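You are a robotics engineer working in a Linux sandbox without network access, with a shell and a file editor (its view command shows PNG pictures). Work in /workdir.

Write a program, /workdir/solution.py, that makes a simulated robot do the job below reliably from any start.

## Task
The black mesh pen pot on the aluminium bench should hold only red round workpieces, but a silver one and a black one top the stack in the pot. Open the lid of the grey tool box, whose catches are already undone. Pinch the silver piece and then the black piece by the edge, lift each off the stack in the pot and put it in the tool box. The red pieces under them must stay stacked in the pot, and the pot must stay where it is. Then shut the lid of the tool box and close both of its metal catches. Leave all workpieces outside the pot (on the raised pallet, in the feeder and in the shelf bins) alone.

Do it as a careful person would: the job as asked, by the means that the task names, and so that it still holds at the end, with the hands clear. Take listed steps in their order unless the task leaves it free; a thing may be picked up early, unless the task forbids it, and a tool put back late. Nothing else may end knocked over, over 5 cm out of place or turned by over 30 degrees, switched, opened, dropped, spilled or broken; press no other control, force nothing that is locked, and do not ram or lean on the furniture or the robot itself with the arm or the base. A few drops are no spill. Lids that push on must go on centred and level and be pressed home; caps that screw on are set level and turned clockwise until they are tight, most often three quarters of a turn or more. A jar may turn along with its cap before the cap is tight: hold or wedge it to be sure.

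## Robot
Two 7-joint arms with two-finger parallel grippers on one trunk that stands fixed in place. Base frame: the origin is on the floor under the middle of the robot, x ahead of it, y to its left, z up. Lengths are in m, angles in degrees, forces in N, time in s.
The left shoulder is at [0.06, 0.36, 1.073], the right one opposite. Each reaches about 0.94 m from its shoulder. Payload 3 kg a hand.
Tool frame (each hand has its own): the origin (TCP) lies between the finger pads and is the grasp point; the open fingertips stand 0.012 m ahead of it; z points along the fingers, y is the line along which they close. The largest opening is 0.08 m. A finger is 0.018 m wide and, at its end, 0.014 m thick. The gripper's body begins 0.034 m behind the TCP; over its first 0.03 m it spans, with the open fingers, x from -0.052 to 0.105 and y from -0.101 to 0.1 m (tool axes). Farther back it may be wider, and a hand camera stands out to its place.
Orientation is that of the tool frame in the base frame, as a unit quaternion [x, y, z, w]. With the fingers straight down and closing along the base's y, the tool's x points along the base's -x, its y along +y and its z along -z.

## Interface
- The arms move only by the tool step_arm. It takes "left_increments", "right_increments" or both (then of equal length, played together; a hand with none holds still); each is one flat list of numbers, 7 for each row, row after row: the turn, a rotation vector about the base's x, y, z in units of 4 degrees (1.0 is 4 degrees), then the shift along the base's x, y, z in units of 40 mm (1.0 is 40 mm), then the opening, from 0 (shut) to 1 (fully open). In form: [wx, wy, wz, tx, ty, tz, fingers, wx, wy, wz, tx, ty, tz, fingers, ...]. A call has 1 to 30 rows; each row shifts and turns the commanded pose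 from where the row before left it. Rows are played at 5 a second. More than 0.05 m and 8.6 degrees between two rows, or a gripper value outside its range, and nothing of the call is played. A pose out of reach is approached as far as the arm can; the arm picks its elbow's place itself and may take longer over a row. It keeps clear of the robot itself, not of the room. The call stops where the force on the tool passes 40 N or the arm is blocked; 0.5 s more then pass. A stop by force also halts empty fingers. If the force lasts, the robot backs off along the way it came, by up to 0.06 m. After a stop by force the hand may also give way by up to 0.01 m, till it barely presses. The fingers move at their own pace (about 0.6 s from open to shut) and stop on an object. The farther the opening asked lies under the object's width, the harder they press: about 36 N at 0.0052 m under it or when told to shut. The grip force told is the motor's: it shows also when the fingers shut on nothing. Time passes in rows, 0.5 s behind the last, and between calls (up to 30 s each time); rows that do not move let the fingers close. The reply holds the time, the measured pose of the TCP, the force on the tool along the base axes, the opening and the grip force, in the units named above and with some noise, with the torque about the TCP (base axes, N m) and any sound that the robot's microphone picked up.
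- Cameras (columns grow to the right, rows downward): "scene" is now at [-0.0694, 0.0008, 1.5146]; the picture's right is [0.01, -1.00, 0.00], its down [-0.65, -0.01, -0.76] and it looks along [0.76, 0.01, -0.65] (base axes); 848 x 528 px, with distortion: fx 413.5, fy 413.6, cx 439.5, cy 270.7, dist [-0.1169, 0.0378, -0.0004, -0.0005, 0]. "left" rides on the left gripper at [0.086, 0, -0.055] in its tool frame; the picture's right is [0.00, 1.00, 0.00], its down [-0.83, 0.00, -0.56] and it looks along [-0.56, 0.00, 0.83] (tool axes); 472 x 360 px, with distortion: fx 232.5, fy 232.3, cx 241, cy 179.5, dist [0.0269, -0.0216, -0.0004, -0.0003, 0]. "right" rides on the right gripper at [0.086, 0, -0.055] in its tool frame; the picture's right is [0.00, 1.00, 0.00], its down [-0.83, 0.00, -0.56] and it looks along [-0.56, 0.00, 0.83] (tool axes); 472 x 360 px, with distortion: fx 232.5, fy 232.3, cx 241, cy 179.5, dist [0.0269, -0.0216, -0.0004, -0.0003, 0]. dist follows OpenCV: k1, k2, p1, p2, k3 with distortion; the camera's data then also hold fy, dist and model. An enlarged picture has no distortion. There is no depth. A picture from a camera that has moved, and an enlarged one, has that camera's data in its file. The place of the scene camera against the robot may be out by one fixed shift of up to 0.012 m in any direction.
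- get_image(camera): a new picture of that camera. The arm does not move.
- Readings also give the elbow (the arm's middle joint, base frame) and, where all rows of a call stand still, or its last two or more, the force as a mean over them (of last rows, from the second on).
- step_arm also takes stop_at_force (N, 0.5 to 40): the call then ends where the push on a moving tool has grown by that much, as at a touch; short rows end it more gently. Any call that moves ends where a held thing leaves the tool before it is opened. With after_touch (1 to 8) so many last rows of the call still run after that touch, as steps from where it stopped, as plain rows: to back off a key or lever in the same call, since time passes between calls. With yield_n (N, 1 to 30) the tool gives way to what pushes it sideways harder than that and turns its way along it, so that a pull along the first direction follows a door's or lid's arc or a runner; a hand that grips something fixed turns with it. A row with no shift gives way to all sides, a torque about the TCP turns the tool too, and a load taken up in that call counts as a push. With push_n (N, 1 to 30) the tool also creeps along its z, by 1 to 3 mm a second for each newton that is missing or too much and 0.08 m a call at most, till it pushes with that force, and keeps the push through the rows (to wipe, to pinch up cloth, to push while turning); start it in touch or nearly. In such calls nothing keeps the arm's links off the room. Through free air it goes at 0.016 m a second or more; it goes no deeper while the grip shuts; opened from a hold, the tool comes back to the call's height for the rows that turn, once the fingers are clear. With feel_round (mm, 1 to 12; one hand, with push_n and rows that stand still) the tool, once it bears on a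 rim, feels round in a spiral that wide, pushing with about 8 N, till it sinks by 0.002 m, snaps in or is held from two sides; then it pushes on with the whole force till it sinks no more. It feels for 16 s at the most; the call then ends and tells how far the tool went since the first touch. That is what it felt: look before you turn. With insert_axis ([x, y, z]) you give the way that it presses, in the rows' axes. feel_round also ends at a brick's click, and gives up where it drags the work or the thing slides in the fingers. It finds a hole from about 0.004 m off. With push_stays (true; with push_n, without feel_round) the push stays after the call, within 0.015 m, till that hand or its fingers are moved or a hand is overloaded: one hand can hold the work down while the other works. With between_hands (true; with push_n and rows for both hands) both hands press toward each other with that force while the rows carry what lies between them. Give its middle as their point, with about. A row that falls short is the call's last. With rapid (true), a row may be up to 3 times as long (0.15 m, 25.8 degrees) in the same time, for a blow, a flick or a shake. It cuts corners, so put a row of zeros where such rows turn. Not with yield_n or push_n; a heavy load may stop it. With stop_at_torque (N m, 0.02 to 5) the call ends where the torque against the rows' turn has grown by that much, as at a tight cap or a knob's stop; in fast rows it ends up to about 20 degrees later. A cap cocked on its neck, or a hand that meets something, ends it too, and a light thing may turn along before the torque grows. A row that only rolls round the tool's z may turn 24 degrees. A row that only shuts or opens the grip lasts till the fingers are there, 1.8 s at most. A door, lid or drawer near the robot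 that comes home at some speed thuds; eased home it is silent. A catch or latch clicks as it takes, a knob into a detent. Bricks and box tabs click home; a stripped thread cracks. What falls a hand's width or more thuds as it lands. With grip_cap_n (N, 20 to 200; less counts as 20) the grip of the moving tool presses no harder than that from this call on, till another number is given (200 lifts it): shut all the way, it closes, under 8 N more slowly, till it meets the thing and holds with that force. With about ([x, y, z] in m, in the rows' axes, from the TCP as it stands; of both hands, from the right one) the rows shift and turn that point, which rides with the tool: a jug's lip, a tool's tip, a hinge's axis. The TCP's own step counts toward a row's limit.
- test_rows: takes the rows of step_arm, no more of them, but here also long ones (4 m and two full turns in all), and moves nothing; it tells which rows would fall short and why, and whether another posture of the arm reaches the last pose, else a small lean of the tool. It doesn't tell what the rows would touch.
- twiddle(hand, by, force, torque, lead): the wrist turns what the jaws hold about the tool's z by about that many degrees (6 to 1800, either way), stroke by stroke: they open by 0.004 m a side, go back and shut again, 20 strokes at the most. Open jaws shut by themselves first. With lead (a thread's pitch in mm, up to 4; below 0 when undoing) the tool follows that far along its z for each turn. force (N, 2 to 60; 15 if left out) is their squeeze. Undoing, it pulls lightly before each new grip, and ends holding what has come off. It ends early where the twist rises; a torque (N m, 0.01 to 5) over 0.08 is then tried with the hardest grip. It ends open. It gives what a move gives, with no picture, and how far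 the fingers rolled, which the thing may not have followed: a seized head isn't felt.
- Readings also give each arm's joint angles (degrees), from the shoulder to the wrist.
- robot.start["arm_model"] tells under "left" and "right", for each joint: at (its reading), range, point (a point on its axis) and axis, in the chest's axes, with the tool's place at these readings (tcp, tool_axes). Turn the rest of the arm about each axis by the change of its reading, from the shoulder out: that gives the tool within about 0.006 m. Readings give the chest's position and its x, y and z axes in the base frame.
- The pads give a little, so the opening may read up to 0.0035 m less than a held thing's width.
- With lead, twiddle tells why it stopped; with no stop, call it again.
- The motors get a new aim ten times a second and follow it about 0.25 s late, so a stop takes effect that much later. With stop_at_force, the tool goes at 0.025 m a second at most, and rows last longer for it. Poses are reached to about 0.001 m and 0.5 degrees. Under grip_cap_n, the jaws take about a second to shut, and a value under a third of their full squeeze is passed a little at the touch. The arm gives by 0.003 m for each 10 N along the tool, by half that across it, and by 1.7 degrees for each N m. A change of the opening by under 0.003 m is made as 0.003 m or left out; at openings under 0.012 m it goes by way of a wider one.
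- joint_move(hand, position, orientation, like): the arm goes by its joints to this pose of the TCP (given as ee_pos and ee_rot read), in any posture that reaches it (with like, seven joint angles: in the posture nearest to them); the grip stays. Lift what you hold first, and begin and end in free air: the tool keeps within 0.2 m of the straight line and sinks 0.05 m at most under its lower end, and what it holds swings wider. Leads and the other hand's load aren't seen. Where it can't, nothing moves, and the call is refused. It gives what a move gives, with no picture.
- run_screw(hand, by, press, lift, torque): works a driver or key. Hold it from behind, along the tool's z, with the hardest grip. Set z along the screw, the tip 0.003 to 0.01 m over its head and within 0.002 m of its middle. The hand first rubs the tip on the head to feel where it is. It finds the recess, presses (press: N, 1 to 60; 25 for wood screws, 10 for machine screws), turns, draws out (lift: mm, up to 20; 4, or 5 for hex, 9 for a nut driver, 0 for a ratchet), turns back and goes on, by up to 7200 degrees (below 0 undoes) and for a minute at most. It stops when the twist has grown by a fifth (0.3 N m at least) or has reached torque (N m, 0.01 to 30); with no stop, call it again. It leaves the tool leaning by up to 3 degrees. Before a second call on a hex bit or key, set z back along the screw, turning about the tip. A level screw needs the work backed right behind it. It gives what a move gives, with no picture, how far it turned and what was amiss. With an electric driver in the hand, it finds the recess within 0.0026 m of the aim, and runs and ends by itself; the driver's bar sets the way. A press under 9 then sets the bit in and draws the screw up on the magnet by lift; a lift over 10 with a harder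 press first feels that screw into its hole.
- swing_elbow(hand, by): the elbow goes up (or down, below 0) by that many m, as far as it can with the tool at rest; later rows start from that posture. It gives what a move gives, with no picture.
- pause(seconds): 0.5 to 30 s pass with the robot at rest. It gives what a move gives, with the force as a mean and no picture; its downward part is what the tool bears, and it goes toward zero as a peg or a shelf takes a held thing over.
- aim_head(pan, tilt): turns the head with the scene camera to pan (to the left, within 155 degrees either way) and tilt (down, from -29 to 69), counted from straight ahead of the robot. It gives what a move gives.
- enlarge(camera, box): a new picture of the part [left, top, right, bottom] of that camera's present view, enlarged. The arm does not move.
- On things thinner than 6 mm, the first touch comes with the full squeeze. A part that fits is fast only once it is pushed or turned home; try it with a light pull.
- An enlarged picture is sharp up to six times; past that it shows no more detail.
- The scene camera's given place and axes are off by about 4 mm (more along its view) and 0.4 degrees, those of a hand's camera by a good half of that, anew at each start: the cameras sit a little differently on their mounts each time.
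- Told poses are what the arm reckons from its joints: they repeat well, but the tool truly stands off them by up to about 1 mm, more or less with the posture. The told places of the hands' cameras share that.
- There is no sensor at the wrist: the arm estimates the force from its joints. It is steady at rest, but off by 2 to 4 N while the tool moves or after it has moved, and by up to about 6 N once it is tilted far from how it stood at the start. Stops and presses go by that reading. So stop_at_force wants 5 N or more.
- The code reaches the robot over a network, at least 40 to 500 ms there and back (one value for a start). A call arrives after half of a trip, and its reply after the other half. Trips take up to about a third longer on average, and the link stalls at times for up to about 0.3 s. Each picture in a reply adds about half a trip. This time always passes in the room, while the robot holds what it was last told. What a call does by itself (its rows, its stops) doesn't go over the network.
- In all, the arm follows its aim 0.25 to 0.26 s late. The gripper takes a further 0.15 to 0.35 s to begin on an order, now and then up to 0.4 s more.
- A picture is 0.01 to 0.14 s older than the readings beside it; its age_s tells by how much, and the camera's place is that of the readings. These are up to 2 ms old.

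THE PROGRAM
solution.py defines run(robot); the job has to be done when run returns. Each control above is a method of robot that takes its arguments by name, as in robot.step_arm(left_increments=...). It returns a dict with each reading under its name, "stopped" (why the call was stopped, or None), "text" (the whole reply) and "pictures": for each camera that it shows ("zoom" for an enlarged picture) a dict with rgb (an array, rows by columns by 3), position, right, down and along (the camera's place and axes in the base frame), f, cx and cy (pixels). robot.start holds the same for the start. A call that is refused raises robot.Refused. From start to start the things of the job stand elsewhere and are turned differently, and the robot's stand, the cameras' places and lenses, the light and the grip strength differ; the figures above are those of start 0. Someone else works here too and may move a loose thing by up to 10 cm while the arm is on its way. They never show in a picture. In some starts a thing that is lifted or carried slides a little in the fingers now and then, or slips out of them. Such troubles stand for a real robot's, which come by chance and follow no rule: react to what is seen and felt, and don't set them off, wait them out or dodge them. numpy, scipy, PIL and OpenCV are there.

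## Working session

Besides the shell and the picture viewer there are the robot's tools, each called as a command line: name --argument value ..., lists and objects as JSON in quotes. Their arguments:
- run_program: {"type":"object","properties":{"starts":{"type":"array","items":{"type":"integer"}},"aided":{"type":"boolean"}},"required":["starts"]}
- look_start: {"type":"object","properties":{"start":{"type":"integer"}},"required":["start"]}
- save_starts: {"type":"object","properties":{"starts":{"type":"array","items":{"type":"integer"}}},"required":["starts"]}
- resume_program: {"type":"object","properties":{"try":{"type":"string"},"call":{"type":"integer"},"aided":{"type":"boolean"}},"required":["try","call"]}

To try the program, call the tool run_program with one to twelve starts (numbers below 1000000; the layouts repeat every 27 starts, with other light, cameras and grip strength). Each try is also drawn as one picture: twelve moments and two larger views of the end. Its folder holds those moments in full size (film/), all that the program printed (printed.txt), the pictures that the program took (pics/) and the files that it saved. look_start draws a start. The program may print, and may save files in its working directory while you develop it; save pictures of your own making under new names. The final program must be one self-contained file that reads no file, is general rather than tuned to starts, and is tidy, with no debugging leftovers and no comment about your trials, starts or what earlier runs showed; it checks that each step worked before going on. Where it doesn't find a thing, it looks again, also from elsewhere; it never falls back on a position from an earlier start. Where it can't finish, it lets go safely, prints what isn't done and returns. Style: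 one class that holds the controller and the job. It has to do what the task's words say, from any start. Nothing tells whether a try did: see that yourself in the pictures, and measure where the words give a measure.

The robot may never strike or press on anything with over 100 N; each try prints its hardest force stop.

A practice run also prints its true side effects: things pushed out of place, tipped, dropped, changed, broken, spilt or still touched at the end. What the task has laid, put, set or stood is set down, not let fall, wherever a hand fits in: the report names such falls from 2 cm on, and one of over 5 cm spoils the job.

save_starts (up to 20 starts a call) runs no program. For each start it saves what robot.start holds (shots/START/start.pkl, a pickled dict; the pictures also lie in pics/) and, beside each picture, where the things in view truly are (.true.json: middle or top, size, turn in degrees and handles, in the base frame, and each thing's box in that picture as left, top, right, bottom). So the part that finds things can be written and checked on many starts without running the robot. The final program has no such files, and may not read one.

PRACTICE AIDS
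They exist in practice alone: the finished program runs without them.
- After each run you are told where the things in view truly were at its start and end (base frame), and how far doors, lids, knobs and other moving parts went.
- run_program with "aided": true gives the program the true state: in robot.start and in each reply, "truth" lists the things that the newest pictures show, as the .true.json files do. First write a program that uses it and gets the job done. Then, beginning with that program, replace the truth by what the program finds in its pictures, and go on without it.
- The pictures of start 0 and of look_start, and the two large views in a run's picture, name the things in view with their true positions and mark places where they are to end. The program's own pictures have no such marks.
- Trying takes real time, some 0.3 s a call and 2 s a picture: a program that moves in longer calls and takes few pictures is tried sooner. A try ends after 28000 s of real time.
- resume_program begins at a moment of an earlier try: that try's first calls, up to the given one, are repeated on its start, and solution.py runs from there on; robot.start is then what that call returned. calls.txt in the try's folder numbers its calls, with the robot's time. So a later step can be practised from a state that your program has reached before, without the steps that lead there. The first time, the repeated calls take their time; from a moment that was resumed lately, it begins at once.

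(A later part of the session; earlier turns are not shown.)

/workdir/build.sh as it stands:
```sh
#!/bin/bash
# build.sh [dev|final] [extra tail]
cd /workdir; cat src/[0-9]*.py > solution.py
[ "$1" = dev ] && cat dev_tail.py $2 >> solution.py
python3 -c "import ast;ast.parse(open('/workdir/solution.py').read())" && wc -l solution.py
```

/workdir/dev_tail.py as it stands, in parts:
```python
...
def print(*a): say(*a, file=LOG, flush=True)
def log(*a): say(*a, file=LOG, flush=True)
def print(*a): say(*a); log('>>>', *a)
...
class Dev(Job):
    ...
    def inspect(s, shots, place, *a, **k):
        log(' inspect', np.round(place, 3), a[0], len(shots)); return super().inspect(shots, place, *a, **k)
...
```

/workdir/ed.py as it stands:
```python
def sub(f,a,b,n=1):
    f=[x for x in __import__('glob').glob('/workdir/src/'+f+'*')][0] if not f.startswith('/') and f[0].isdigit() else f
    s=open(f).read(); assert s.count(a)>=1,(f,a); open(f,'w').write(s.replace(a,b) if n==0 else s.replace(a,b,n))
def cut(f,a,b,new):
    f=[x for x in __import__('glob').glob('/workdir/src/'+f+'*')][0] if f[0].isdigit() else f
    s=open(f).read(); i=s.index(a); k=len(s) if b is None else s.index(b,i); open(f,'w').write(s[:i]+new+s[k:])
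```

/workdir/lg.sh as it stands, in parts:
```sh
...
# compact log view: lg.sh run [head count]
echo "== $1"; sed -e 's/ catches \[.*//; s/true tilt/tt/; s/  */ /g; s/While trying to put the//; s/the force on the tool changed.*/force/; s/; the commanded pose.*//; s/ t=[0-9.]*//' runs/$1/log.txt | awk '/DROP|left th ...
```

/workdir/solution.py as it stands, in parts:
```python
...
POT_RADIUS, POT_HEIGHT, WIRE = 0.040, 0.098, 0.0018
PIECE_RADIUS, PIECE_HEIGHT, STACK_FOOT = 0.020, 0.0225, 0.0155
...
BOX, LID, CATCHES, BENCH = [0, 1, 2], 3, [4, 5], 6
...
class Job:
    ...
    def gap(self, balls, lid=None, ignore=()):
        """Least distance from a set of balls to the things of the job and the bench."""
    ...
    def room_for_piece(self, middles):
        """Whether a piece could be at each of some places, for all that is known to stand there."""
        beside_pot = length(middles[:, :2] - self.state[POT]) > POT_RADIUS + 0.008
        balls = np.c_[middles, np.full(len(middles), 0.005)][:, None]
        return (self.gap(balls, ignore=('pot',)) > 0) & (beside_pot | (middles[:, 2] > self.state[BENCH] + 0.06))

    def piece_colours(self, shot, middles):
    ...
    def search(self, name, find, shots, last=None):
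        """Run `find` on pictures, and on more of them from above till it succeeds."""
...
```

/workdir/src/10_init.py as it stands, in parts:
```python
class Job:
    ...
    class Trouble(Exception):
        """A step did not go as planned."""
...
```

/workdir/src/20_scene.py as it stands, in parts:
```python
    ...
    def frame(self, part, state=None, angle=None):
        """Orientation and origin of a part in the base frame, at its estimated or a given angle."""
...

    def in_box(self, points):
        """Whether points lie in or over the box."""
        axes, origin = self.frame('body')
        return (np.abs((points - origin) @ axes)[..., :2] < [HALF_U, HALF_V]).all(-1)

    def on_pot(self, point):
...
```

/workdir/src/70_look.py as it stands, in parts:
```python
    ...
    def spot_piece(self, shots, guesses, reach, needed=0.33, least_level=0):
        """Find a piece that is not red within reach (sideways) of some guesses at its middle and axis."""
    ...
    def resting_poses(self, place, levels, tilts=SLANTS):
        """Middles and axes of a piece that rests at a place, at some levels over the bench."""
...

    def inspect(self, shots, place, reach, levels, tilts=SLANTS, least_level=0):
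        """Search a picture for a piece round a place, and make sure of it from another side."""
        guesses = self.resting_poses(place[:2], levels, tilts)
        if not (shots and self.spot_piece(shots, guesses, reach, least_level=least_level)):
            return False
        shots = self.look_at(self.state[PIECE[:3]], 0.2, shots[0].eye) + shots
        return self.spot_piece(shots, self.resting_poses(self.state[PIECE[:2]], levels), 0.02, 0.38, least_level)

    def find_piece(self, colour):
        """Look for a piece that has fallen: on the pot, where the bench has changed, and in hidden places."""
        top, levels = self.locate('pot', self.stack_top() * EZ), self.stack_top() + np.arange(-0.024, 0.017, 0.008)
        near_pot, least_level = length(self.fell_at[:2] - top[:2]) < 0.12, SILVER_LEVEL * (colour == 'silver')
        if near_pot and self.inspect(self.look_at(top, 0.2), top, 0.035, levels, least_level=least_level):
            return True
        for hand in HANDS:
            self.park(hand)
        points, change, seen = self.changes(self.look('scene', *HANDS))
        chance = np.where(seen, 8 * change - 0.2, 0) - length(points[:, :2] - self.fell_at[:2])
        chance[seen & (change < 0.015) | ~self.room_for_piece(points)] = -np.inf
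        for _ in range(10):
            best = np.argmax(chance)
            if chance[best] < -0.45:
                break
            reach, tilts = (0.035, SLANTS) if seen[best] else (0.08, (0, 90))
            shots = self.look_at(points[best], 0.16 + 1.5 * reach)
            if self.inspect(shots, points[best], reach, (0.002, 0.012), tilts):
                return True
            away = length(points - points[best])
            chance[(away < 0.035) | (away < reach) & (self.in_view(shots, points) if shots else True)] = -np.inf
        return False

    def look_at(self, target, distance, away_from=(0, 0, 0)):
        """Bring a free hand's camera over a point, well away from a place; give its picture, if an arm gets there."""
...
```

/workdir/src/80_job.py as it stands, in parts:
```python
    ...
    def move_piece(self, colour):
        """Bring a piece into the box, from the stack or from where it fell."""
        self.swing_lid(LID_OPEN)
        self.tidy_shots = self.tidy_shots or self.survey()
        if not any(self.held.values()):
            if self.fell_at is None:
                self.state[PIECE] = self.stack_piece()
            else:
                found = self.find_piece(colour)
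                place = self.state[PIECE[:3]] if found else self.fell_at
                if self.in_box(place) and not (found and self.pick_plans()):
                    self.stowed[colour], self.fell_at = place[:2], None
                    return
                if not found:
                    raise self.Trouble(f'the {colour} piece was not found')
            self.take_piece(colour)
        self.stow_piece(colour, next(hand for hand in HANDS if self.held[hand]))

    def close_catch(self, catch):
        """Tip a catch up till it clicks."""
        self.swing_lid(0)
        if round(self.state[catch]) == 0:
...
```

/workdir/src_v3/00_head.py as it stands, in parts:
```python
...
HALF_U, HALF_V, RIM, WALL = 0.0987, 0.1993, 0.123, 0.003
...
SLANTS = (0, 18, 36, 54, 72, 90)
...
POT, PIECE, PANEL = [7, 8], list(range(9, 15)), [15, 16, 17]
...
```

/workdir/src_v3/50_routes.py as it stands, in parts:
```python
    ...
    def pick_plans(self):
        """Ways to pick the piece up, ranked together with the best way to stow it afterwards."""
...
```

View /workdir/v/a.png

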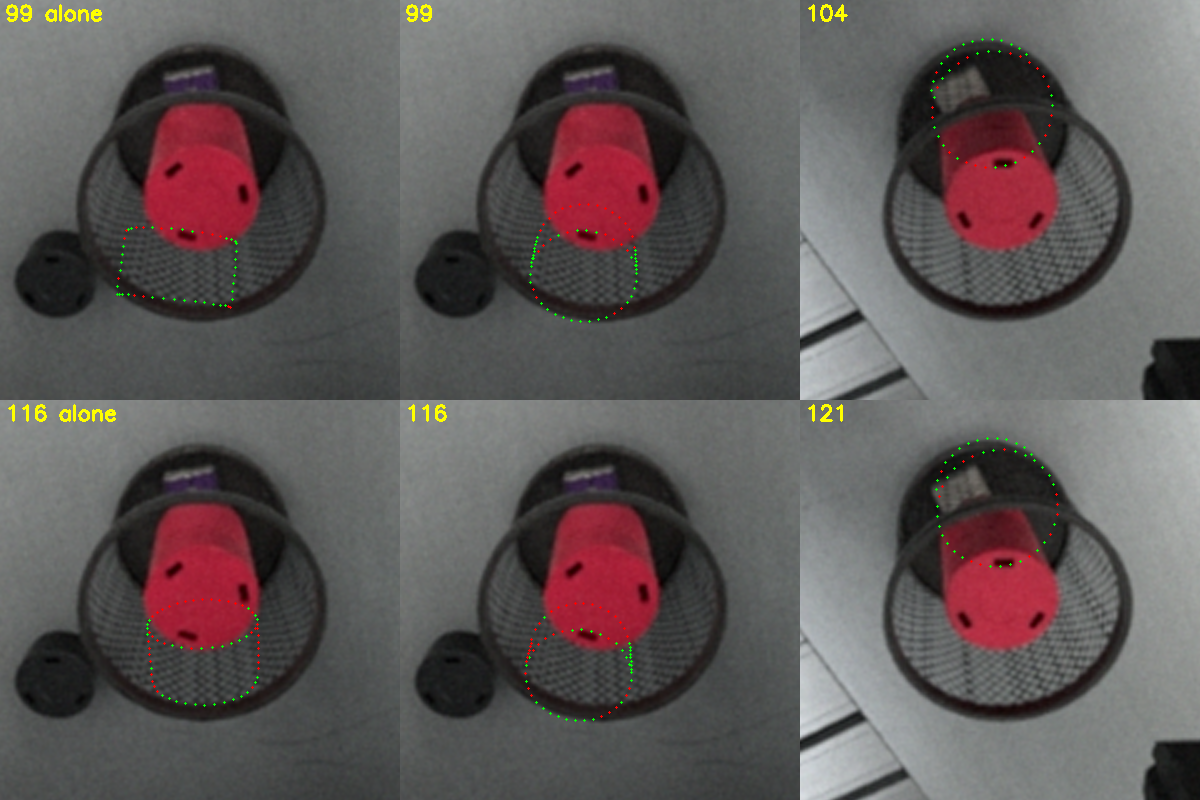

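```bash
cd /workdir; export OMP_NUM_THREADS=1; cp solution.py solution_run035.py; python3 - <<'EOF'
from ed import *
sub('70','''        balls = np.c_[middles, np.full(len(middles), 0.005)][:, None]
        return (self.gap(balls, ignore=('pot',)) > 0) & (beside_pot | (middles[:, 2] > self.state[BENCH] + 0.06))
''','''        over_rim = middles[:, 2] + PIECE_RADIUS > self.state[BENCH] + POT_HEIGHT
        balls = np.c_[middles, np.full(len(middles), 0.005)][:, None]
        return (self.gap(balls, ignore=('pot',)) > 0) & (beside_pot | over_rim)
''')
EOF
python3 t14.py; python3 - <<'EOF'
import glob,re
out=[]
for f in sorted(glob.glob('runs/0[123]*/log.txt')):
    L=[l for l in open(f) if l.startswith(('piece',' inspect','PLAN','>>>'))]
    for i,l in enumerate(L[:-2]):
        if l.startswith(' inspect') and L[i+1].startswith('piece') and L[i+2].startswith('piece') and ' ok ' in L[i+1]:
            m=re.search(r'(ok|FAIL) \[([-\d.]+).* at \[(.*?)\]',L[i+2]); z=float(m[3].split()[2]); e=re.search(r'err \[(.*?)\]',L[i+2])
            out.append((float(m[2]),f[5:8]+'/'+f.split('start')[1][:-8],'pot' if z>0.84 else 'low','%.0f'%max(abs(float(x)) for x in e[1].split()) if e else '?'))
print('; '.join('%.2f %s %s e%s'%o for o in sorted(out)))
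EOF
```

```text
99 True 0.36 [-12. -21.   7.] [-0.24 -0.78  0.58]
104 False 0.31 [-6. -5. 39.] [-0.25 -0.77  0.59] [[0.0, 68.2699966430664], [0.10000000149011612, 89.5999984741211]]
116 True 0.38 [ -5. -21.  -4.] [0.12 0.99 0.01]
121 False 0.32 [-6. -1. 36.] [ 0.   -0.59  0.8 ] [[0.0, 69.86000061035156], [0.009999999776482582, 98.44000244140625]]
0.19 021/19 low e53; 0.19 021/4 low e92; 0.19 022/3 low e72; 0.21 021/4 low e94; 0.21 022/19 low e63; 0.21 022/3 low e54; 0.21 022/3 low e72; 0.21 022/3 low e72; 0.22 022/3 low e150; 0.23 018/7 low e102; 0.23 021/4 low e92; 0.23 022/19 low e108; 0.23 022/3 low e125; 0.23 022/3 low e156; 0.23 022/3 low e172; 0.23 022/3 low e45; 0.24 018/7 low e102; 0.24 021/4 low e88; 0.24 022/19 low e41; 0.24 022/3 low e105; 0.24 022/3 low e133; 0.24 022/3 low e44; 0.24 022/3 low e87; 0.24 022/3 low e88; 0.24 022/3 low e89; 0.24 022/3 pot e39; 0.25 018/5 low e214; 0.25 022/19 low e45; 0.25 022/3 low e130; 0.25 022/3 low e134; 0.25 022/3 low e46; 0.25 022/3 low e93; 0.26 022/3 low e105; 0.26 022/3 low e111; 0.26 022/3 low e206; 0.26 022/3 low e94; 0.27 021/0 low e55; 0.27 022/19 low e45; 0.27 022/19 low e58; 0.27 022/3 low e87; 0.28 021/0 low e45; 0.28 021/0 low e50; 0.28 022/19 low e50; 0.28 022/3 low e150; 0.28 022/3 low e69; 0.28 022/3 low e85; 0.29 018/7 low e96; 0.29 022/3 low e137; 0.29 022/3 pot e35; 0.30 021/19 low e54; 0.30 022/19 low e42; 0.30 022/19 low e50; 0.30 022/19 low e53; 0.30 022/19 low e58; 0.30 022/3 low e104; 0.30 022/3 pot e36; 0.31 018/7 low e96; 0.31 022/19 pot e23; 0.31 022/19 pot e24; 0.31 022/3 low e148; 0.31 022/3 pot e38; 0.32 018/5 low e350; 0.32 018/7 low e96; 0.32 022/3 low e136; 0.32 022/3 low e139; 0.32 022/3 pot e38; 0.33 018/5 low e352; 0.34 018/7 low e96; 0.34 021/19 low e428; 0.34 021/19 low e54; 0.34 022/19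 low e47; 0.34 022/19 pot e24; 0.34 022/19 pot e33; 0.34 022/3 low e38; 0.34 022/7 pot e18; 0.34 022/7 pot e23; 0.35 018/7 low e175; 0.35 022/3 low e95; 0.36 022/7 pot e18; 0.36 022/7 pot e18; 0.36 022/7 pot e18; 0.37 022/19 low e58; 0.38 022/19 pot e28; 0.38 022/19 pot e28; 0.38 022/19 pot e32; 0.39 018/5 low e26; 0.39 022/19 low e5; 0.39 022/19 pot e29; 0.40 018/5 low e23; 0.40 022/5 low e6; 0.41 022/19 pot e28; 0.41 022/7 pot e22; 0.41 022/7 pot e39; 0.43 018/5 low e199; 0.44 021/4 pot e39; 0.44 021/4 pot e9; 0.44 021/4 pot e9; 0.45 021/0 pot e1; 0.45 022/3 low e96; 0.45 022/5 low e7; 0.46 022/5 low e4; 0.48 021/0 pot e1; 0.48 021/0 pot e1; 0.51 021/1 low e1; 0.51 021/4 pot e4; 0.52 022/7 low e0; 0.54 022/19 pot e1; 0.55 018/5 pot e2; 0.56 018/5 pot e2; 0.56 019/108 low e?; 0.56 021/1 pot e3; 0.57 018/5 pot e2; 0.57 019/110 low e?; 0.57 019/110 low e?; 0.58 019/110 low e?; 0.58 019/110 low e?; 0.58 019/110 low e?; 0.58 021/0 pot e1; 0.58 021/14 low e1; 0.58 022/12 pot e7; 0.58 023/3 low e2; 0.59 019/105 low e?; 0.59 021/19 pot e2; 0.59 022/5 low e3; 0.59 034/214 low e?; 0.60 018/5 pot e1; 0.60 018/5 pot e2; 0.60 018/7 low e0; 0.60 021/19 pot e1; 0.60 021/19 pot e2; 0.60 021/19 pot e2; 0.60 021/4 low e1; 0.60 021/9 pot e0; 0.61 018/7 low e2; 0.61 019/106 low e?; 0.61 021/4 pot e1; 0.61 021/9 pot e5; 0.61 022/7 low e2; 0.62 018/7 low e1; 0.62 021/0 pot e2; 0.62 022/7 low e1; 0.62 027/123 low e2; 0.63 018/7 low e1; 0.63 021/9 low e1; 0.64 018/7 low e1; 0.64 019/104 pot e?; 0.65 018/7 low e1; 0.65 018/7 low e2; 0.66 018/5 pot e1; 0.66 018/6 low e1; 0.66 018/7 low e1; 0.66 018/7 low e2; 0.66 019/105 low e?; 0.66 021/1 pot e2; 0.67 018/6 low e1; 0.67 018/7 low e2; 0.67 019/106 low e?; 0.67 022/7 low e1; 0.67 025/116 low e?; 0.68 018/6 low e1; 0.68 022/10 pot e1; 0.68 033/206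 low e?; 0.69 018/6 low e1; 0.69 018/6 low e1; 0.69 018/6 low e1; 0.69 018/7 low e0; 0.69 018/7 low e1; 0.69 022/7 low e1; 0.71 027/123 low e1; 0.72 022/19 low e2; 0.72 027/124 low e1; 0.75 021/14 pot e1; 0.75 021/14 pot e1; 0.78 022/10 pot e1; 0.80 022/10 pot e0; 0.80 022/12 pot e0; 0.81 025/116 pot e?
```

```bash
cd /workdir; python3 - <<'EOF'
from ed import *
sub('70','levels), 0.02, 0.38, least_level)','levels), 0.02, 0.42, least_level)')
EOF
cat drop_tail.py; ./build.sh dev drop_tail.py
```

```text
_swing, _take, _move = Dev.swing, Dev.take_piece, Dev.move
def drop(s, hand):
    log('DROP at', np.round(s.pose(hand)[0], 3)); s.drop_in = None
    s.grip(hand, 0.047); s.command('pause', seconds=2); s.check_hold(hand)
def take_piece(s, colour):
    if not hasattr(s, 'rng'): s.rng = np.random.default_rng(int(abs(s.state[0]) * 1e6)); s.drops = {'silver': 1, 'black': 1}
    s.drop_in = None
    _take(s, colour)
    if s.drops[colour]:
        s.drops[colour] -= 1; s.drop_in = s.rng.choice([s.rng.uniform(0, 0.06), s.rng.uniform(0, 0.15), s.rng.uniform(0, 0.35)])
def swing(s, hand, goal, *a):
    if s.held[hand] and s.drop_in is not None:
        q = s.joints(hand); d = length(s.chain(hand, goal)[0] - s.pose(hand)[0])
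        if s.drop_in < d:
            _swing(s, hand, q + s.drop_in / d * (goal - q)); drop(s, hand)
        s.drop_in -= d
    return _swing(s, hand, goal, *a)
Dev.swing, Dev.take_piece = swing, take_piece
1587 solution.py
```

run_program --starts '[5,9,14,21]' --aided true

```text
start 5: the program ran to its end; ended at 392 s after 188 calls; force stops 0; side effects: none; picture: runs/036_start5/film.png
truly, at the start (base frame, m): tool box lid middle [0.498, -0.134, 0.946], turned to -0.0 degrees (shut 0.0, open 105.0); round workpiece middle [0.53, 0.21, 0.897], turned -90.0 degrees; tool box middle [0.498, -0.136, 0.841], turned 89.0 degrees; round workpiece middle [0.53, 0.21, 0.874], turned -90.0 degrees; tool box left catch middle [0.383, -0.262, 0.861], turned to 100.0 degrees (shut 0.0, open 100.0); tool box right catch middle [0.607, -0.266, 0.861], turned to 100.0 degrees (shut 0.0, open 100.0); round workpiece middle [0.53, 0.21, 0.852], turned -90.0 degrees; round workpiece middle [0.53, 0.21, 0.829], turned -90.0 degrees; pen pot middle [0.53, 0.21, 0.829], turned -90.0 degrees; round workpiece middle [0.53, 0.21, 0.807], turned -90.0 degrees
truly, at the end (base frame, m): tool box lid middle [0.503, -0.13, 0.946], turned to -0.0 degrees (shut 0.0, open 105.0); round workpiece middle [0.538, -0.166, 0.795], turned -107.0 degrees; tool box middle [0.503, -0.131, 0.841], turned 89.0 degrees; round workpiece middle [0.432, -0.165, 0.795], turned 163.0 degrees; tool box left catch middle [0.39, -0.237, 0.901], turned to 0.0 degrees (shut 0.0, open 100.0); tool box right catch middle [0.614, -0.24, 0.901], turned to 0.0 degrees (shut 0.0, open 100.0); round workpiece middle [0.53, 0.211, 0.852], turned -90.0 degrees
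truly, parts that move: tool box lid turns from 0 (shut) to 105 (open) degrees: -0 at the start, -0 to 105 on the way, -0 at the end; tool box left catch turns from 0 (shut) to 100 (open) degrees: 100 at the start, -0 to 100 on the way, 0 at the end; tool box right catch turns from 0 (shut) to 100 (open) degrees: 100 at the start, -0 to 100 on the way, 0 at the end; emergency stop button slides from 0 (shut) to 6 (open) mm: 0 at the start, 0 to 0 on the way, 0 at the end; TEST key slides from 0 (shut) to 2 (open) mm: -0 at the start, -0 to -0 on the way, -0 at the end; FEED key slides from 0 (shut) to 2 (open) mm: -0 at the start, -0 to -0 on the way, -0 at the end; main switch turns from 0 (shut) to 90 (open) degrees: 0 at the start, 0 to 0 on the way, 0 at the end; top bench drawer unit drawer slides from 0 (shut) to 455 (open) mm: 0 at the start, 0 to 0 on the way, 0 at the end
While trying to put the silver piece in the box: the piece slipped from the fingers.
While trying to put the black piece in the box: the piece slipped from the fingers.
The job is done.

start 9: the program ran to its end; ended at 461 s after 247 calls; force stops 0; side effects: none; picture: runs/036_start9/film.png
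truly, at the start (base frame, m): tool box lid middle [0.588, -0.069, 0.946], turned to -0.0 degrees (shut 0.0, open 105.0); round workpiece middle [0.58, 0.21, 0.897], turned -90.0 degrees; tool box middle [0.588, -0.067, 0.841], turned -107.0 degrees; round workpiece middle [0.58, 0.21, 0.874], turned -90.0 degrees; tool box left catch middle [0.732, 0.023, 0.861], turned to 100.0 degrees (shut 0.0, open 100.0); tool box right catch middle [0.518, 0.088, 0.861], turned to 100.0 degrees (shut 0.0, open 100.0); round workpiece middle [0.58, 0.21, 0.852], turned -90.0 degrees
truly, at the end (base frame, m): tool box lid middle [0.588, -0.075, 0.946], turned to -0.0 degrees (shut 0.0, open 105.0); tool box middle [0.589, -0.073, 0.841], turned -107.0 degrees; tool box right catch middle [0.512, 0.062, 0.901], turned to 0.0 degrees (shut 0.0, open 100.0); round workpiece middle [0.581, 0.21, 0.852], turned -90.0 degrees
truly, parts that move: tool box lid turns from 0 (shut) to 105 (open) degrees: -0 at the start, -0 to 105 on the way, -0 at the end; tool box left catch turns from 0 (shut) to 100 (open) degrees: 100 at the start, -0 to 100 on the way, 0 at the end; tool box right catch turns from 0 (shut) to 100 (open) degrees: 100 at the start, -0 to 100 on the way, 0 at the end; main switch turns from 0 (shut) to 90 (open) degrees: 0 at the start, 0 to 0 on the way, 0 at the end; top bench drawer unit drawer slides from 0 (shut) to 455 (open) mm: 0 at the start, 0 to 0 on the way, 0 at the end; FEED key slides from 0 (shut) to 2 (open) mm: -0 at the start, -0 to -0 on the way, -0 at the end; TEST key slides from 0 (shut) to 2 (open) mm: -0 at the start, -0 to -0 on the way, -0 at the end; emergency stop button slides from 0 (shut) to 6 (open) mm: 0 at the start, 0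 to 0 on the way, 0 at the end
While trying to put the silver piece in the box: the piece slipped from the fingers.
While trying to put the silver piece in the box: the piece slipped from the fingers.
While trying to put the black piece in the box: the piece slipped from the fingers.
The job is done.

start 14: the program ran to its end; ended at 366 s after 201 calls; force stops 0; side effects: none; picture: runs/036_start14/film.png
truly, at the start (base frame, m): tool box lid middle [0.48, -0.176, 0.946], turned to -0.0 degrees (shut 0.0, open 105.0); round workpiece middle [0.48, 0.16, 0.897], turned -90.0 degrees; tool box middle [0.478, -0.177, 0.841], turned 23.0 degrees; round workpiece middle [0.48, 0.16, 0.874], turned -90.0 degrees; tool box left catch middle [0.317, -0.123, 0.861], turned to 100.0 degrees (shut 0.0, open 100.0); tool box right catch middle [0.404, -0.33, 0.861], turned to 100.0 degrees (shut 0.0, open 100.0); round workpiece middle [0.48, 0.16, 0.852], turned -90.0 degrees
truly, at the end (base frame, m): tool box lid middle [0.485, -0.172, 0.946], turned to -0.0 degrees (shut 0.0, open 105.0); tool box middle [0.484, -0.173, 0.841], turned 23.0 degrees; tool box left catch middle [0.341, -0.113, 0.901], turned to 0.0 degrees (shut 0.0, open 100.0); tool box right catch middle [0.43, -0.319, 0.901], turned to 0.0 degrees (shut 0.0, open 100.0); round workpiece middle [0.48, 0.159, 0.852], turned -90.0 degrees
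truly, parts that move: tool box lid turns from 0 (shut) to 105 (open) degrees: -0 at the start, -0 to 105 on the way, -0 at the end; tool box left catch turns from 0 (shut) to 100 (open) degrees: 100 at the start, -0 to 100 on the way, 0 at the end; tool box right catch turns from 0 (shut) to 100 (open) degrees: 100 at the start, -0 to 100 on the way, 0 at the end; main switch turns from 0 (shut) to 90 (open) degrees: 0 at the start, 0 to 0 on the way, 0 at the end; FEED key slides from 0 (shut) to 2 (open) mm: -0 at the start, -0 to -0 on the way, -0 at the end; TEST key slides from 0 (shut) to 2 (open) mm: -0 at the start, -0 to -0 on the way, -0 at the end; emergency stop button slides from 0 (shut) to 6 (open) mm: 0 at the start, 0 to 0 on the way, 0 at the end; top bench drawer unit drawer slides from 0 (shut) to 455 (open) mm: 0 at the start, 0 to 0 on the way, 0 at the end
While trying to put the silver piece in the box: the piece slipped from the fingers.
While trying to put the black piece in the box: the piece slipped from the fingers.
The job is done.

start 21: the program ran to its end; ended at 1211 s after 567 calls; force stops 0; side effects: none; picture: runs/036_start21/film.png
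truly, at the start (base frame, m): tool box lid middle [0.622, -0.037, 0.946], turned to -0.0 degrees (shut 0.0, open 105.0); round workpiece middle [0.53, 0.26, 0.897], turned -90.0 degrees; tool box middle [0.621, -0.038, 0.841], turned 30.0 degrees; round workpiece middle [0.53, 0.26, 0.874], turned -90.0 degrees; tool box left catch middle [0.453, -0.006, 0.861], turned to 100.0 degrees (shut 0.0, open 100.0); tool box right catch middle [0.566, -0.199, 0.861], turned to 100.0 degrees (shut 0.0, open 100.0); round workpiece middle [0.53, 0.26, 0.852], turned -90.0 degrees
truly, at the end (base frame, m): tool box lid middle [0.625, -0.035, 0.946], turned to -0.0 degrees (shut 0.0, open 105.0); round workpiece middle [0.178, 0.059, 0.057], turned -137.0 degrees; tool box middle [0.624, -0.036, 0.841], turned 30.0 degrees; tool box left catch middle [0.474, 0.006, 0.901], turned to 0.0 degrees (shut 0.0, open 100.0); tool box right catch middle [0.587, -0.187, 0.901], turned to 0.0 degrees (shut 0.0, open 100.0); round workpiece middle [0.53, 0.261, 0.852], turned -90.0 degrees
truly, parts that move: tool box lid turns from 0 (shut) to 105 (open) degrees: -0 at the start, -0 to 105 on the way, -0 at the end; tool box left catch turns from 0 (shut) to 100 (open) degrees: 100 at the start, -0 to 100 on the way, 0 at the end; tool box right catch turns from 0 (shut) to 100 (open) degrees: 100 at the start, -0 to 100 on the way, 0 at the end; FEED key slides from 0 (shut) to 2 (open) mm: -0 at the start, -0 to -0 on the way, -0 at the end; main switch turns from 0 (shut) to 90 (open) degrees: 0 at the start, 0 to 0 on the way, 0 at the end; TEST key slides from 0 (shut) to 2 (open) mm: -0 at the start, -0 to -0 on the way, -0 at the end; emergency stop button slides from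 0 (shut) to 6 (open) mm: 0 at the start, 0 to 0 on the way, 0 at the end; top bench drawer unit drawer slides from 0 (shut) to 455 (open) mm: 0 at the start, 0 to 0 on the way, 0 at the end
While trying to put the silver piece in the box: the piece slipped from the fingers.
While trying to put the silver piece in the box: the silver piece was not found.
While trying to put the silver piece in the box: no arm can do this here.
While trying to put the silver piece in the box: the silver piece was not found.
While trying to put the silver piece in the box: the silver piece was not found.
While trying to put the black piece in the box: the piece slipped from the fingers.
The job is done.
```

```bash
cd /workdir; grep -v 'follow #\|travel post\|^box.* ok\|^pot.* ok' runs/036_start21/log.txt | sed -e 's/true tilt.*//; s/  */ /g; s/While trying to put the//; s/ t=[0-9.]*//' | awk '/DROP/{n++} n==1' | grep -n 'DROP\|>>>\|PLAN\|piece.* ok \[0\.[4-9]' | cut -c1-120; echo; grep -v 'follow #\|travel post\|^box.* ok\|^pot.* ok' runs/036_start21/log.txt | sed -e 's/true tilt.*//; s/  */ /g; s/While trying to put the//; s/ t=[0-9.]*//' | awk '/DROP/{n++} n==1' | tail -14 | cut -c1-120
```

```text
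1:DROP at [0.475 0.149 1.024]
4:>>>  silver piece in the box: the piece slipped from the fingers.
6:piece #62 ok [0.42, 0.37, 0.34] at [0.535 0.149 0.801] tilt 90 err [ 5.1 -111.1 -6.2] 
11:piece #73 ok [0.45, 0.43, 0.36] at [0.455 0.078 0.801] tilt 90 err [ -75.2 -181.6 -6.1] 
20:piece #96 ok [0.4, 0.39, 0.36] at [0.648 0.182 0.802] tilt 1 err [117.9 -78.2 -4.8] 
25:piece #111 ok [0.49, 0.49, 0.44] at [ 0.461 -0.003 0.811] tilt 90 err [ -68.5 -263.1 4. ] 
28:piece #118 ok [0.42, 0.34, 0.34] at [0.592 0.187 0.801] tilt 90 err [ 62.1 -72.9 -6.2] 
32:>>>  silver piece in the box: the silver piece was not found.
39:piece #148 ok [0.43, 0.42, 0.33] at [0.454 0.08 0.811] tilt 90 err [ -75.7 -180.4 3.6] 
42:piece #157 ok [0.48, 0.39, 0.36] at [0.491 0.048 0.802] tilt 0 err [ -39.3 -212.4 -5.2] 
45:piece #169 ok [0.41, 0.37, 0.35] at [0.495 0.222 0.811] tilt 90 err [-35.4 -37.6 3.6] 
48:piece #180 ok [0.49, 0.48, 0.35] at [0.702 0.22 0.811] tilt 89 err [171.8 -39.6 3.7] 
54:piece #203 ok [0.42, 0.39, 0.33] at [0.674 0.087 0.801] tilt 90 err [ 144.2 -172.7 -6.3] 
55:piece #203 ok [0.42, 0.38, 0.29] at [0.674 0.088 0.801] tilt 90 err [ 144.1 -172.2 -6.3] 
56:>>>  silver piece in the box: no arm can do this here.
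60:piece #219 ok [0.4, 0.32, 0.27] at [0.585 0.181 0.801] tilt 90 err [ 55.5 -79.3 -6.4] 
63:piece #228 ok [0.43, 0.42, 0.35] at [0.454 0.08 0.81 ] tilt 90 err [ -75.9 -180.1 3.5] 
69:piece #243 ok [0.48, 0.44, 0.43] at [0.538 0.312 0.792] tilt 1 err [ 7.9 51.7 -15.4] 
72:piece #253 ok [0.43, 0.31, 0.29] at [0.626 0.181 0.801] tilt 89 err [ 96.4 -79.4 -6.2] 
78:piece #278 ok [0.46, 0.46, 0.46] at [0.542 0.198 0.801] tilt 89 err [ 12.3 -61.6 -6.4] 
84:piece #303 ok [0.47, 0.41, 0.4] at [ 0.459 -0.005 0.811] tilt 90 err [ -70.9 -264.6 3.7] 
86:>>>  silver piece in the box: the silver piece was not found.
93:piece #329 ok [0.44, 0.37, 0.34] at [0.454 0.081 0.811] tilt 90 err [ -75.7 -179.2 3.6] 
99:piece #344 ok [0.46, 0.42, 0.42] at [0.546 0.309 0.792] tilt 1 err [ 16.5 49. -15. ] 
102:piece #356 ok [0.5, 0.46, 0.41] at [0.702 0.221 0.81 ] tilt 90 err [172.4 -38.7 3.5] 
105:piece #366 ok [0.46, 0.45, 0.41] at [0.557 0.204 0.8 ] tilt 90 err [ 27.2 -55.8 -6.5] 
111:piece #395 ok [0.44, 0.42, 0.41] at [0.633 0.115 0.81 ] tilt 90 err [ 103.3 -145.2 3.5] 
114:piece #401 ok [0.46, 0.42, 0.37] at [ 0.459 -0.005 0.811] tilt 90 err [ -71. -264.8 3.6] 
116:>>>  silver piece in the box: the silver piece was not found.
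123:piece #427 ok [0.42, 0.39, 0.39] at [0.455 0.079 0.8 ] tilt 90 err [ -75.2 -181.5 -6.6] 
131:piece #448 ok [0.42, 0.41, 0.41] at [0.581 0.144 0.792] tilt 0 err [ 51.4 -115.6 -15.5] 
132:piece #452 ok [0.44, 0.39, 0.38] at [0.597 0.16 0.81 ] tilt 90 err [ 66.9 -99.7 3. ] 
133:PLAN pick_route right cost 2.0 [30.0, 8.0] 
134:piece #456 ok [0.76] at [0.531 0.261 0.872] tilt 1 err [ 0.9 0.8 -1.5] 
135:piece #460 ok [0.74] at [0.531 0.261 0.873] tilt 0 err [ 1.1 1.1 -1.2] 
138:piece #466 ok [0.64, 0.63, 0.55] at [0.524 0.257 0.944] tilt 2 err [ 0.5 1.1 -1.2] 
140:PLAN stow_route right cost 1.6 [0.025, 0.075, 0.0, 0.0, 0.0] 

 inspect [0.574 0.238 0.793] 0.08 1
piece #441 ok [0.36, 0.35, 0.34] at [0.531 0.2 0.792] tilt 0 err [ 1. -60.2 -15.3] 
piece #445 FAIL [0.26, 0.2, 0.19] at [0.531 0.2 0.792] tilt 0 err [ 1. -60.2 -15.3] 
 inspect [0.622 0.174 0.793] 0.08 1
piece #448 ok [0.42, 0.41, 0.41] at [0.581 0.144 0.792] tilt 0 err [ 51.4 -115.6 -15.5] 
piece #452 ok [0.44, 0.39, 0.38] at [0.597 0.16 0.81 ] tilt 90 err [ 66.9 -99.7 3. ] 
PLAN pick_route right cost 2.0 [30.0, 8.0] 
piece #456 ok [0.76] at [0.531 0.261 0.872] tilt 1 err [ 0.9 0.8 -1.5] 
piece #460 ok [0.74] at [0.531 0.261 0.873] tilt 0 err [ 1.1 1.1 -1.2] 
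 #462 step_arm stopped in row 8 (right hand): the force on the tool changed by as much as was asked; the commanded pose 
 grip #464 0.0386 43.2 at [0.5302, 0.2612, 0.8914]
piece #466 ok [0.64, 0.63, 0.55] at [0.524 0.257 0.944] tilt 2 err [ 0.5 1.1 -1.2] 
 HOLD [ 2.5 0.1 19. ] slid 2.5
PLAN stow_route right cost 1.6 [0.025, 0.075, 0.0, 0.0, 0.0] 
```

```bash
cd /workdir; python3 - <<'EOF'
from ed import *
cut('70','    def inspect(self','    def find_piece(self','''    def inspect(self, shots, place, reach, levels, tilts=SLANTS, least_level=0):
        """Search a picture for a piece round a place, and make sure of it from another side.

        A find has to be clearer where there is no second view, and among the box's dark corners."""
        guesses = self.resting_poses(place[:2], levels, tilts)
        if not (shots and self.spot_piece(shots, guesses, reach, least_level=least_level)):
            return False
        middle = self.state[PIECE[:3]]
        second = self.look_at(middle, 0.2, shots[0].eye)
        needed = 0.42 if second and not self.in_box(middle, margin=0.02) else 0.52
        return self.spot_piece(second + shots, self.resting_poses(middle[:2], levels), 0.02, needed, least_level)

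''')
sub('20','''    def in_box(self, points):
        """Whether points lie in or over the box."""
        axes, origin = self.frame('body')
        return (np.abs((points - origin) @ axes)[..., :2] < [HALF_U, HALF_V]).all(-1)
''','''    def in_box(self, points, margin=0.0):
        """Whether points lie in or over the box, or within a margin round it."""
        axes, origin = self.frame('body')
        return (np.abs((points - origin) @ axes)[..., :2] - margin < [HALF_U, HALF_V]).all(-1)
''')
sub('80','''                if self.in_box(place) and not (found and self.pick_plans()):
                    self.stowed[colour], self.fell_at = place[:2], None
                    return
                if not found:
                    raise self.Trouble(f'the {colour} piece was not found')
''','''                if not found:
                    if not self.in_box(place):
                        raise self.Trouble(f'the {colour} piece was not found')
                    print(f'The {colour} piece is not seen; it was last over the box, and is taken to lie in it.')
                if self.in_box(place) and not (found and self.pick_plans()):
                    self.stowed[colour], self.fell_at = place[:2], None
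                    return
''')
EOF
./build.sh dev drop_tail.py; awk 'length>120' src/* | wc -l; python3 - <<'EOF'
import glob,re
out=[]
for f in sorted(glob.glob('runs/036*/log.txt')):
    L=[l for l in open(f) if l.startswith(('piece',' inspect','PLAN','>>>'))]
    for i,l in enumerate(L[:-2]):
        if l.startswith(' inspect') and L[i+1].startswith('piece') and L[i+2].startswith('piece') and ' ok ' in L[i+1]:
            m=re.search(r'(ok|FAIL) \[([-\d.]+).* at \[(.*?)\]',L[i+2]); e=re.search(r'err \[(.*?)\]',L[i+2])
            out.append((m[1]=='ok' and max(abs(float(x)) for x in e[1].split())<10,float(m[2])))
print('true',sorted(r for t,r in out if t),'false',len([1 for t,r in out if not t]),sorted(r for t,r in out if not t)[-8:])
EOF
```

```text
1593 solution.py
0
true [0.56, 0.64, 0.66, 0.67, 0.71, 0.73, 0.73, 0.81] false 37 [0.37, 0.38, 0.39, 0.39, 0.4, 0.41, 0.42, 0.44]
```

run_program --starts '[21,16,7]' --aided true

```text
start 21: the program ran to its end; ended at 380 s after 190 calls; force stops 0; side effects: none; picture: runs/037_start21/film.png
truly, at the start (base frame, m): tool box lid middle [0.622, -0.037, 0.946], turned to -0.0 degrees (shut 0.0, open 105.0); round workpiece middle [0.53, 0.26, 0.897], turned -90.0 degrees; tool box middle [0.621, -0.038, 0.841], turned 30.0 degrees; round workpiece middle [0.53, 0.26, 0.874], turned -90.0 degrees; tool box left catch middle [0.453, -0.006, 0.861], turned to 100.0 degrees (shut 0.0, open 100.0); tool box right catch middle [0.566, -0.199, 0.861], turned to 100.0 degrees (shut 0.0, open 100.0); round workpiece middle [0.53, 0.26, 0.852], turned -90.0 degrees
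truly, at the end (base frame, m): tool box lid middle [0.625, -0.036, 0.946], turned to -0.0 degrees (shut 0.0, open 105.0); tool box middle [0.624, -0.037, 0.841], turned 30.0 degrees; tool box left catch middle [0.474, 0.005, 0.901], turned to 0.0 degrees (shut 0.0, open 100.0); tool box right catch middle [0.588, -0.188, 0.901], turned to 0.0 degrees (shut 0.0, open 100.0); round workpiece middle [0.533, 0.26, 0.852], turned -92.0 degrees
truly, parts that move: tool box lid turns from 0 (shut) to 105 (open) degrees: -0 at the start, -0 to 105 on the way, -0 at the end; tool box left catch turns from 0 (shut) to 100 (open) degrees: 100 at the start, -0 to 100 on the way, 0 at the end; tool box right catch turns from 0 (shut) to 100 (open) degrees: 100 at the start, -0 to 100 on the way, 0 at the end; main switch turns from 0 (shut) to 90 (open) degrees: 0 at the start, 0 to 0 on the way, 0 at the end; TEST key slides from 0 (shut) to 2 (open) mm: -0 at the start, -0 to -0 on the way, -0 at the end; emergency stop button slides from 0 (shut) to 6 (open) mm: 0 at the start, 0 to 0 on the way, 0 at the end; top bench drawer unit drawer slides from 0 (shut) to 455 (open) mm: 0 at the start, 0 to 0 on the way, 0 at the end; feeder pusher slides from 0 (shut) to 75 (open) mm: 0 at the start, 0 to 0 on the way, 0 at the end
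While trying to put the silver piece in the box: the piece slipped from the fingers.
While trying to put the black piece in the box: the piece slipped from the fingers.
The job is done.

start 16: the program ran to its end; ended at 420 s after 185 calls; force stops 0; side effects: none; picture: runs/037_start16/film.png
truly, at the start (base frame, m): tool box lid middle [0.475, -0.123, 0.946], turned to -0.0 degrees (shut 0.0, open 105.0); round workpiece middle [0.48, 0.21, 0.897], turned -90.0 degrees; tool box middle [0.476, -0.124, 0.841], turned 149.0 degrees; round workpiece middle [0.48, 0.21, 0.874], turned -90.0 degrees; tool box left catch middle [0.529, -0.286, 0.861], turned to 100.0 degrees (shut 0.0, open 100.0); tool box right catch middle [0.644, -0.093, 0.861], turned to 100.0 degrees (shut 0.0, open 100.0); round workpiece middle [0.48, 0.21, 0.852], turned -90.0 degrees; round workpiece middle [0.48, 0.21, 0.829], turned -90.0 degrees; pen pot middle [0.48, 0.21, 0.829], turned -90.0 degrees; round workpiece middle [0.48, 0.21, 0.807], turned -90.0 degrees
truly, at the end (base frame, m): tool box lid middle [0.327, -0.035, 0.994], turned to 105.0 degrees (shut 0.0, open 105.0); round workpiece middle [0.79, 0.287, 0.791], turned -107.0 degrees; tool box middle [0.476, -0.124, 0.841], turned 149.0 degrees; round workpiece middle [0.464, 0.209, 0.874], turned -91.0 degrees; tool box left catch middle [0.529, -0.286, 0.861], turned to 100.0 degrees (shut 0.0, open 100.0); tool box right catch middle [0.644, -0.093, 0.861], turned to 100.0 degrees (shut 0.0, open 100.0); round workpiece middle [0.466, 0.209, 0.852], turned -91.0 degrees
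truly, parts that move: tool box lid turns from 0 (shut) to 105 (open) degrees: -0 at the start, -0 to 105 on the way, 105 at the end; tool box left catch turns from 0 (shut) to 100 (open) degrees: 100 at the start, 100 to 100 on the way, 100 at the end; tool box right catch turns from 0 (shut) to 100 (open) degrees: 100 at the start, 100 to 100 on the way, 100 at the end; emergency stop button slides from 0 (shut) to 6 (open) mm: 0 at the start, 0 to 0 on the way, 0 at the end; TEST key slides from 0 (shut) to 2 (open) mm: -0 at the start, -0 to -0 on the way, -0 at the end; FEED key slides from 0 (shut) to 2 (open) mm: -0 at the start, -0 to -0 on the way, -0 at the end; main switch turns from 0 (shut) to 90 (open) degrees: 0 at the start, 0 to 0 on the way, 0 at the end; feeder pusher slides from 0 (shut) to 75 (open) mm: 0 at the start, 0 to 0 on the way, 0 at the end
While trying to put the silver piece in the box: the piece slipped from the fingers.
While trying to put the silver piece in the box: no arm can do this here.
While trying to put the silver piece in the box: no arm can do this here.
While trying to put the silver piece in the box: no arm can do this here.
While trying to put the silver piece in the box: no arm can do this here.
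Not done: put the silver piece in the box; put the black piece in the box; shut the lid; close the left catch; close the right catch.

start 7: the program ran to its end; ended at 350 s after 201 calls; force stops 0; side effects: none; picture: runs/037_start7/film.png
truly, at the start (base frame, m): tool box lid middle [0.468, 0.018, 0.946], turned to -0.0 degrees (shut 0.0, open 105.0); round workpiece middle [0.48, 0.26, 0.897], turned -90.0 degrees; tool box middle [0.468, 0.02, 0.841], turned -97.0 degrees; round workpiece middle [0.48, 0.26, 0.874], turned -90.0 degrees; tool box left catch middle [0.595, 0.134, 0.861], turned to 100.0 degrees (shut 0.0, open 100.0); tool box right catch middle [0.372, 0.16, 0.861], turned to 100.0 degrees (shut 0.0, open 100.0); round workpiece middle [0.48, 0.26, 0.852], turned -90.0 degrees
truly, at the end (base frame, m): tool box lid middle [0.47, 0.014, 0.946], turned to -0.0 degrees (shut 0.0, open 105.0); tool box middle [0.47, 0.016, 0.841], turned -97.0 degrees; tool box left catch middle [0.594, 0.109, 0.901], turned to 0.0 degrees (shut 0.0, open 100.0); tool box right catch middle [0.372, 0.136, 0.901], turned to 0.0 degrees (shut 0.0, open 100.0); round workpiece middle [0.48, 0.26, 0.852], turned -90.0 degrees
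truly, parts that move: tool box lid turns from 0 (shut) to 105 (open) degrees: -0 at the start, -0 to 105 on the way, -0 at the end; tool box left catch turns from 0 (shut) to 100 (open) degrees: 100 at the start, -0 to 100 on the way, 0 at the end; tool box right catch turns from 0 (shut) to 100 (open) degrees: 100 at the start, -0 to 100 on the way, 0 at the end; main switch turns from 0 (shut) to 90 (open) degrees: 0 at the start, 0 to 0 on the way, 0 at the end; emergency stop button slides from 0 (shut) to 6 (open) mm: 0 at the start, 0 to 0 on the way, 0 at the end; FEED key slides from 0 (shut) to 2 (open) mm: -0 at the start, -0 to -0 on the way, -0 at the end; TEST key slides from 0 (shut) to 2 (open) mm: -0 at the start, -0 to -0 on the way, -0 at the end; top bench drawer unit drawer slides from 0 (shut) to 455 (open) mm: 0 at the start, 0 to 0 on the way, 0 at the end
While trying to put the silver piece in the box: the piece slipped from the fingers.
While trying to put the black piece in the box: the piece slipped from the fingers.
The job is done.
```

```bash
cd /workdir && cat build.sh && ./build.sh final && wc solution.py && awk 'length>120' solution.py | wc -l && diff solution.py solution_run035.py
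```

```text
#!/bin/bash
# build.sh [dev|final] [extra tail]
cd /workdir; cat src/[0-9]*.py > solution.py
[ "$1" = dev ] && cat dev_tail.py $2 >> solution.py
python3 -c "import ast;ast.parse(open('/workdir/solution.py').read())" && wc -l solution.py
1461 solution.py
 1461  9603 82969 solution.py
0
179,180c179,180
<     def in_box(self, points, margin=0.0):
<         """Whether points lie in or over the box, or within a margin round it."""
---
>     def in_box(self, points):
>         """Whether points lie in or over the box."""
182c182
<         return (np.abs((points - origin) @ axes)[..., :2] - margin < [HALF_U, HALF_V]).all(-1)
---
>         return (np.abs((points - origin) @ axes)[..., :2] < [HALF_U, HALF_V]).all(-1)
1097d1096
<         over_rim = middles[:, 2] + PIECE_RADIUS > self.state[BENCH] + POT_HEIGHT
1099c1098
<         return (self.gap(balls, ignore=('pot',)) > 0) & (beside_pot | over_rim)
---
>         return (self.gap(balls, ignore=('pot',)) > 0) & (beside_pot | (middles[:, 2] > self.state[BENCH] + 0.06))
1177,1179c1176
<         """Search a picture for a piece round a place, and make sure of it from another side.
< 
<         A find has to be clearer where there is no second view, and among the box's dark corners."""
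---
>         """Search a picture for a piece round a place, and make sure of it from another side."""
1183,1186c1180,1181
<         middle = self.state[PIECE[:3]]
<         second = self.look_at(middle, 0.2, shots[0].eye)
<         needed = 0.42 if second and not self.in_box(middle, margin=0.02) else 0.52
<         return self.spot_piece(second + shots, self.resting_poses(middle[:2], levels), 0.02, needed, least_level)
---
>         shots = self.look_at(self.state[PIECE[:3]], 0.2, shots[0].eye) + shots
>         return self.spot_piece(shots, self.resting_poses(self.state[PIECE[:2]], levels), 0.02, 0.38, least_level)
1388,1391d1382
<                 if not found:
<                     if not self.in_box(place):
<                         raise self.Trouble(f'the {colour} piece was not found')
<                     print(f'The {colour} piece is not seen; it was last over the box, and is taken to lie in it.')
1394a1386,1387
>                 if not found:
>                     raise self.Trouble(f'the {colour} piece was not found')
```

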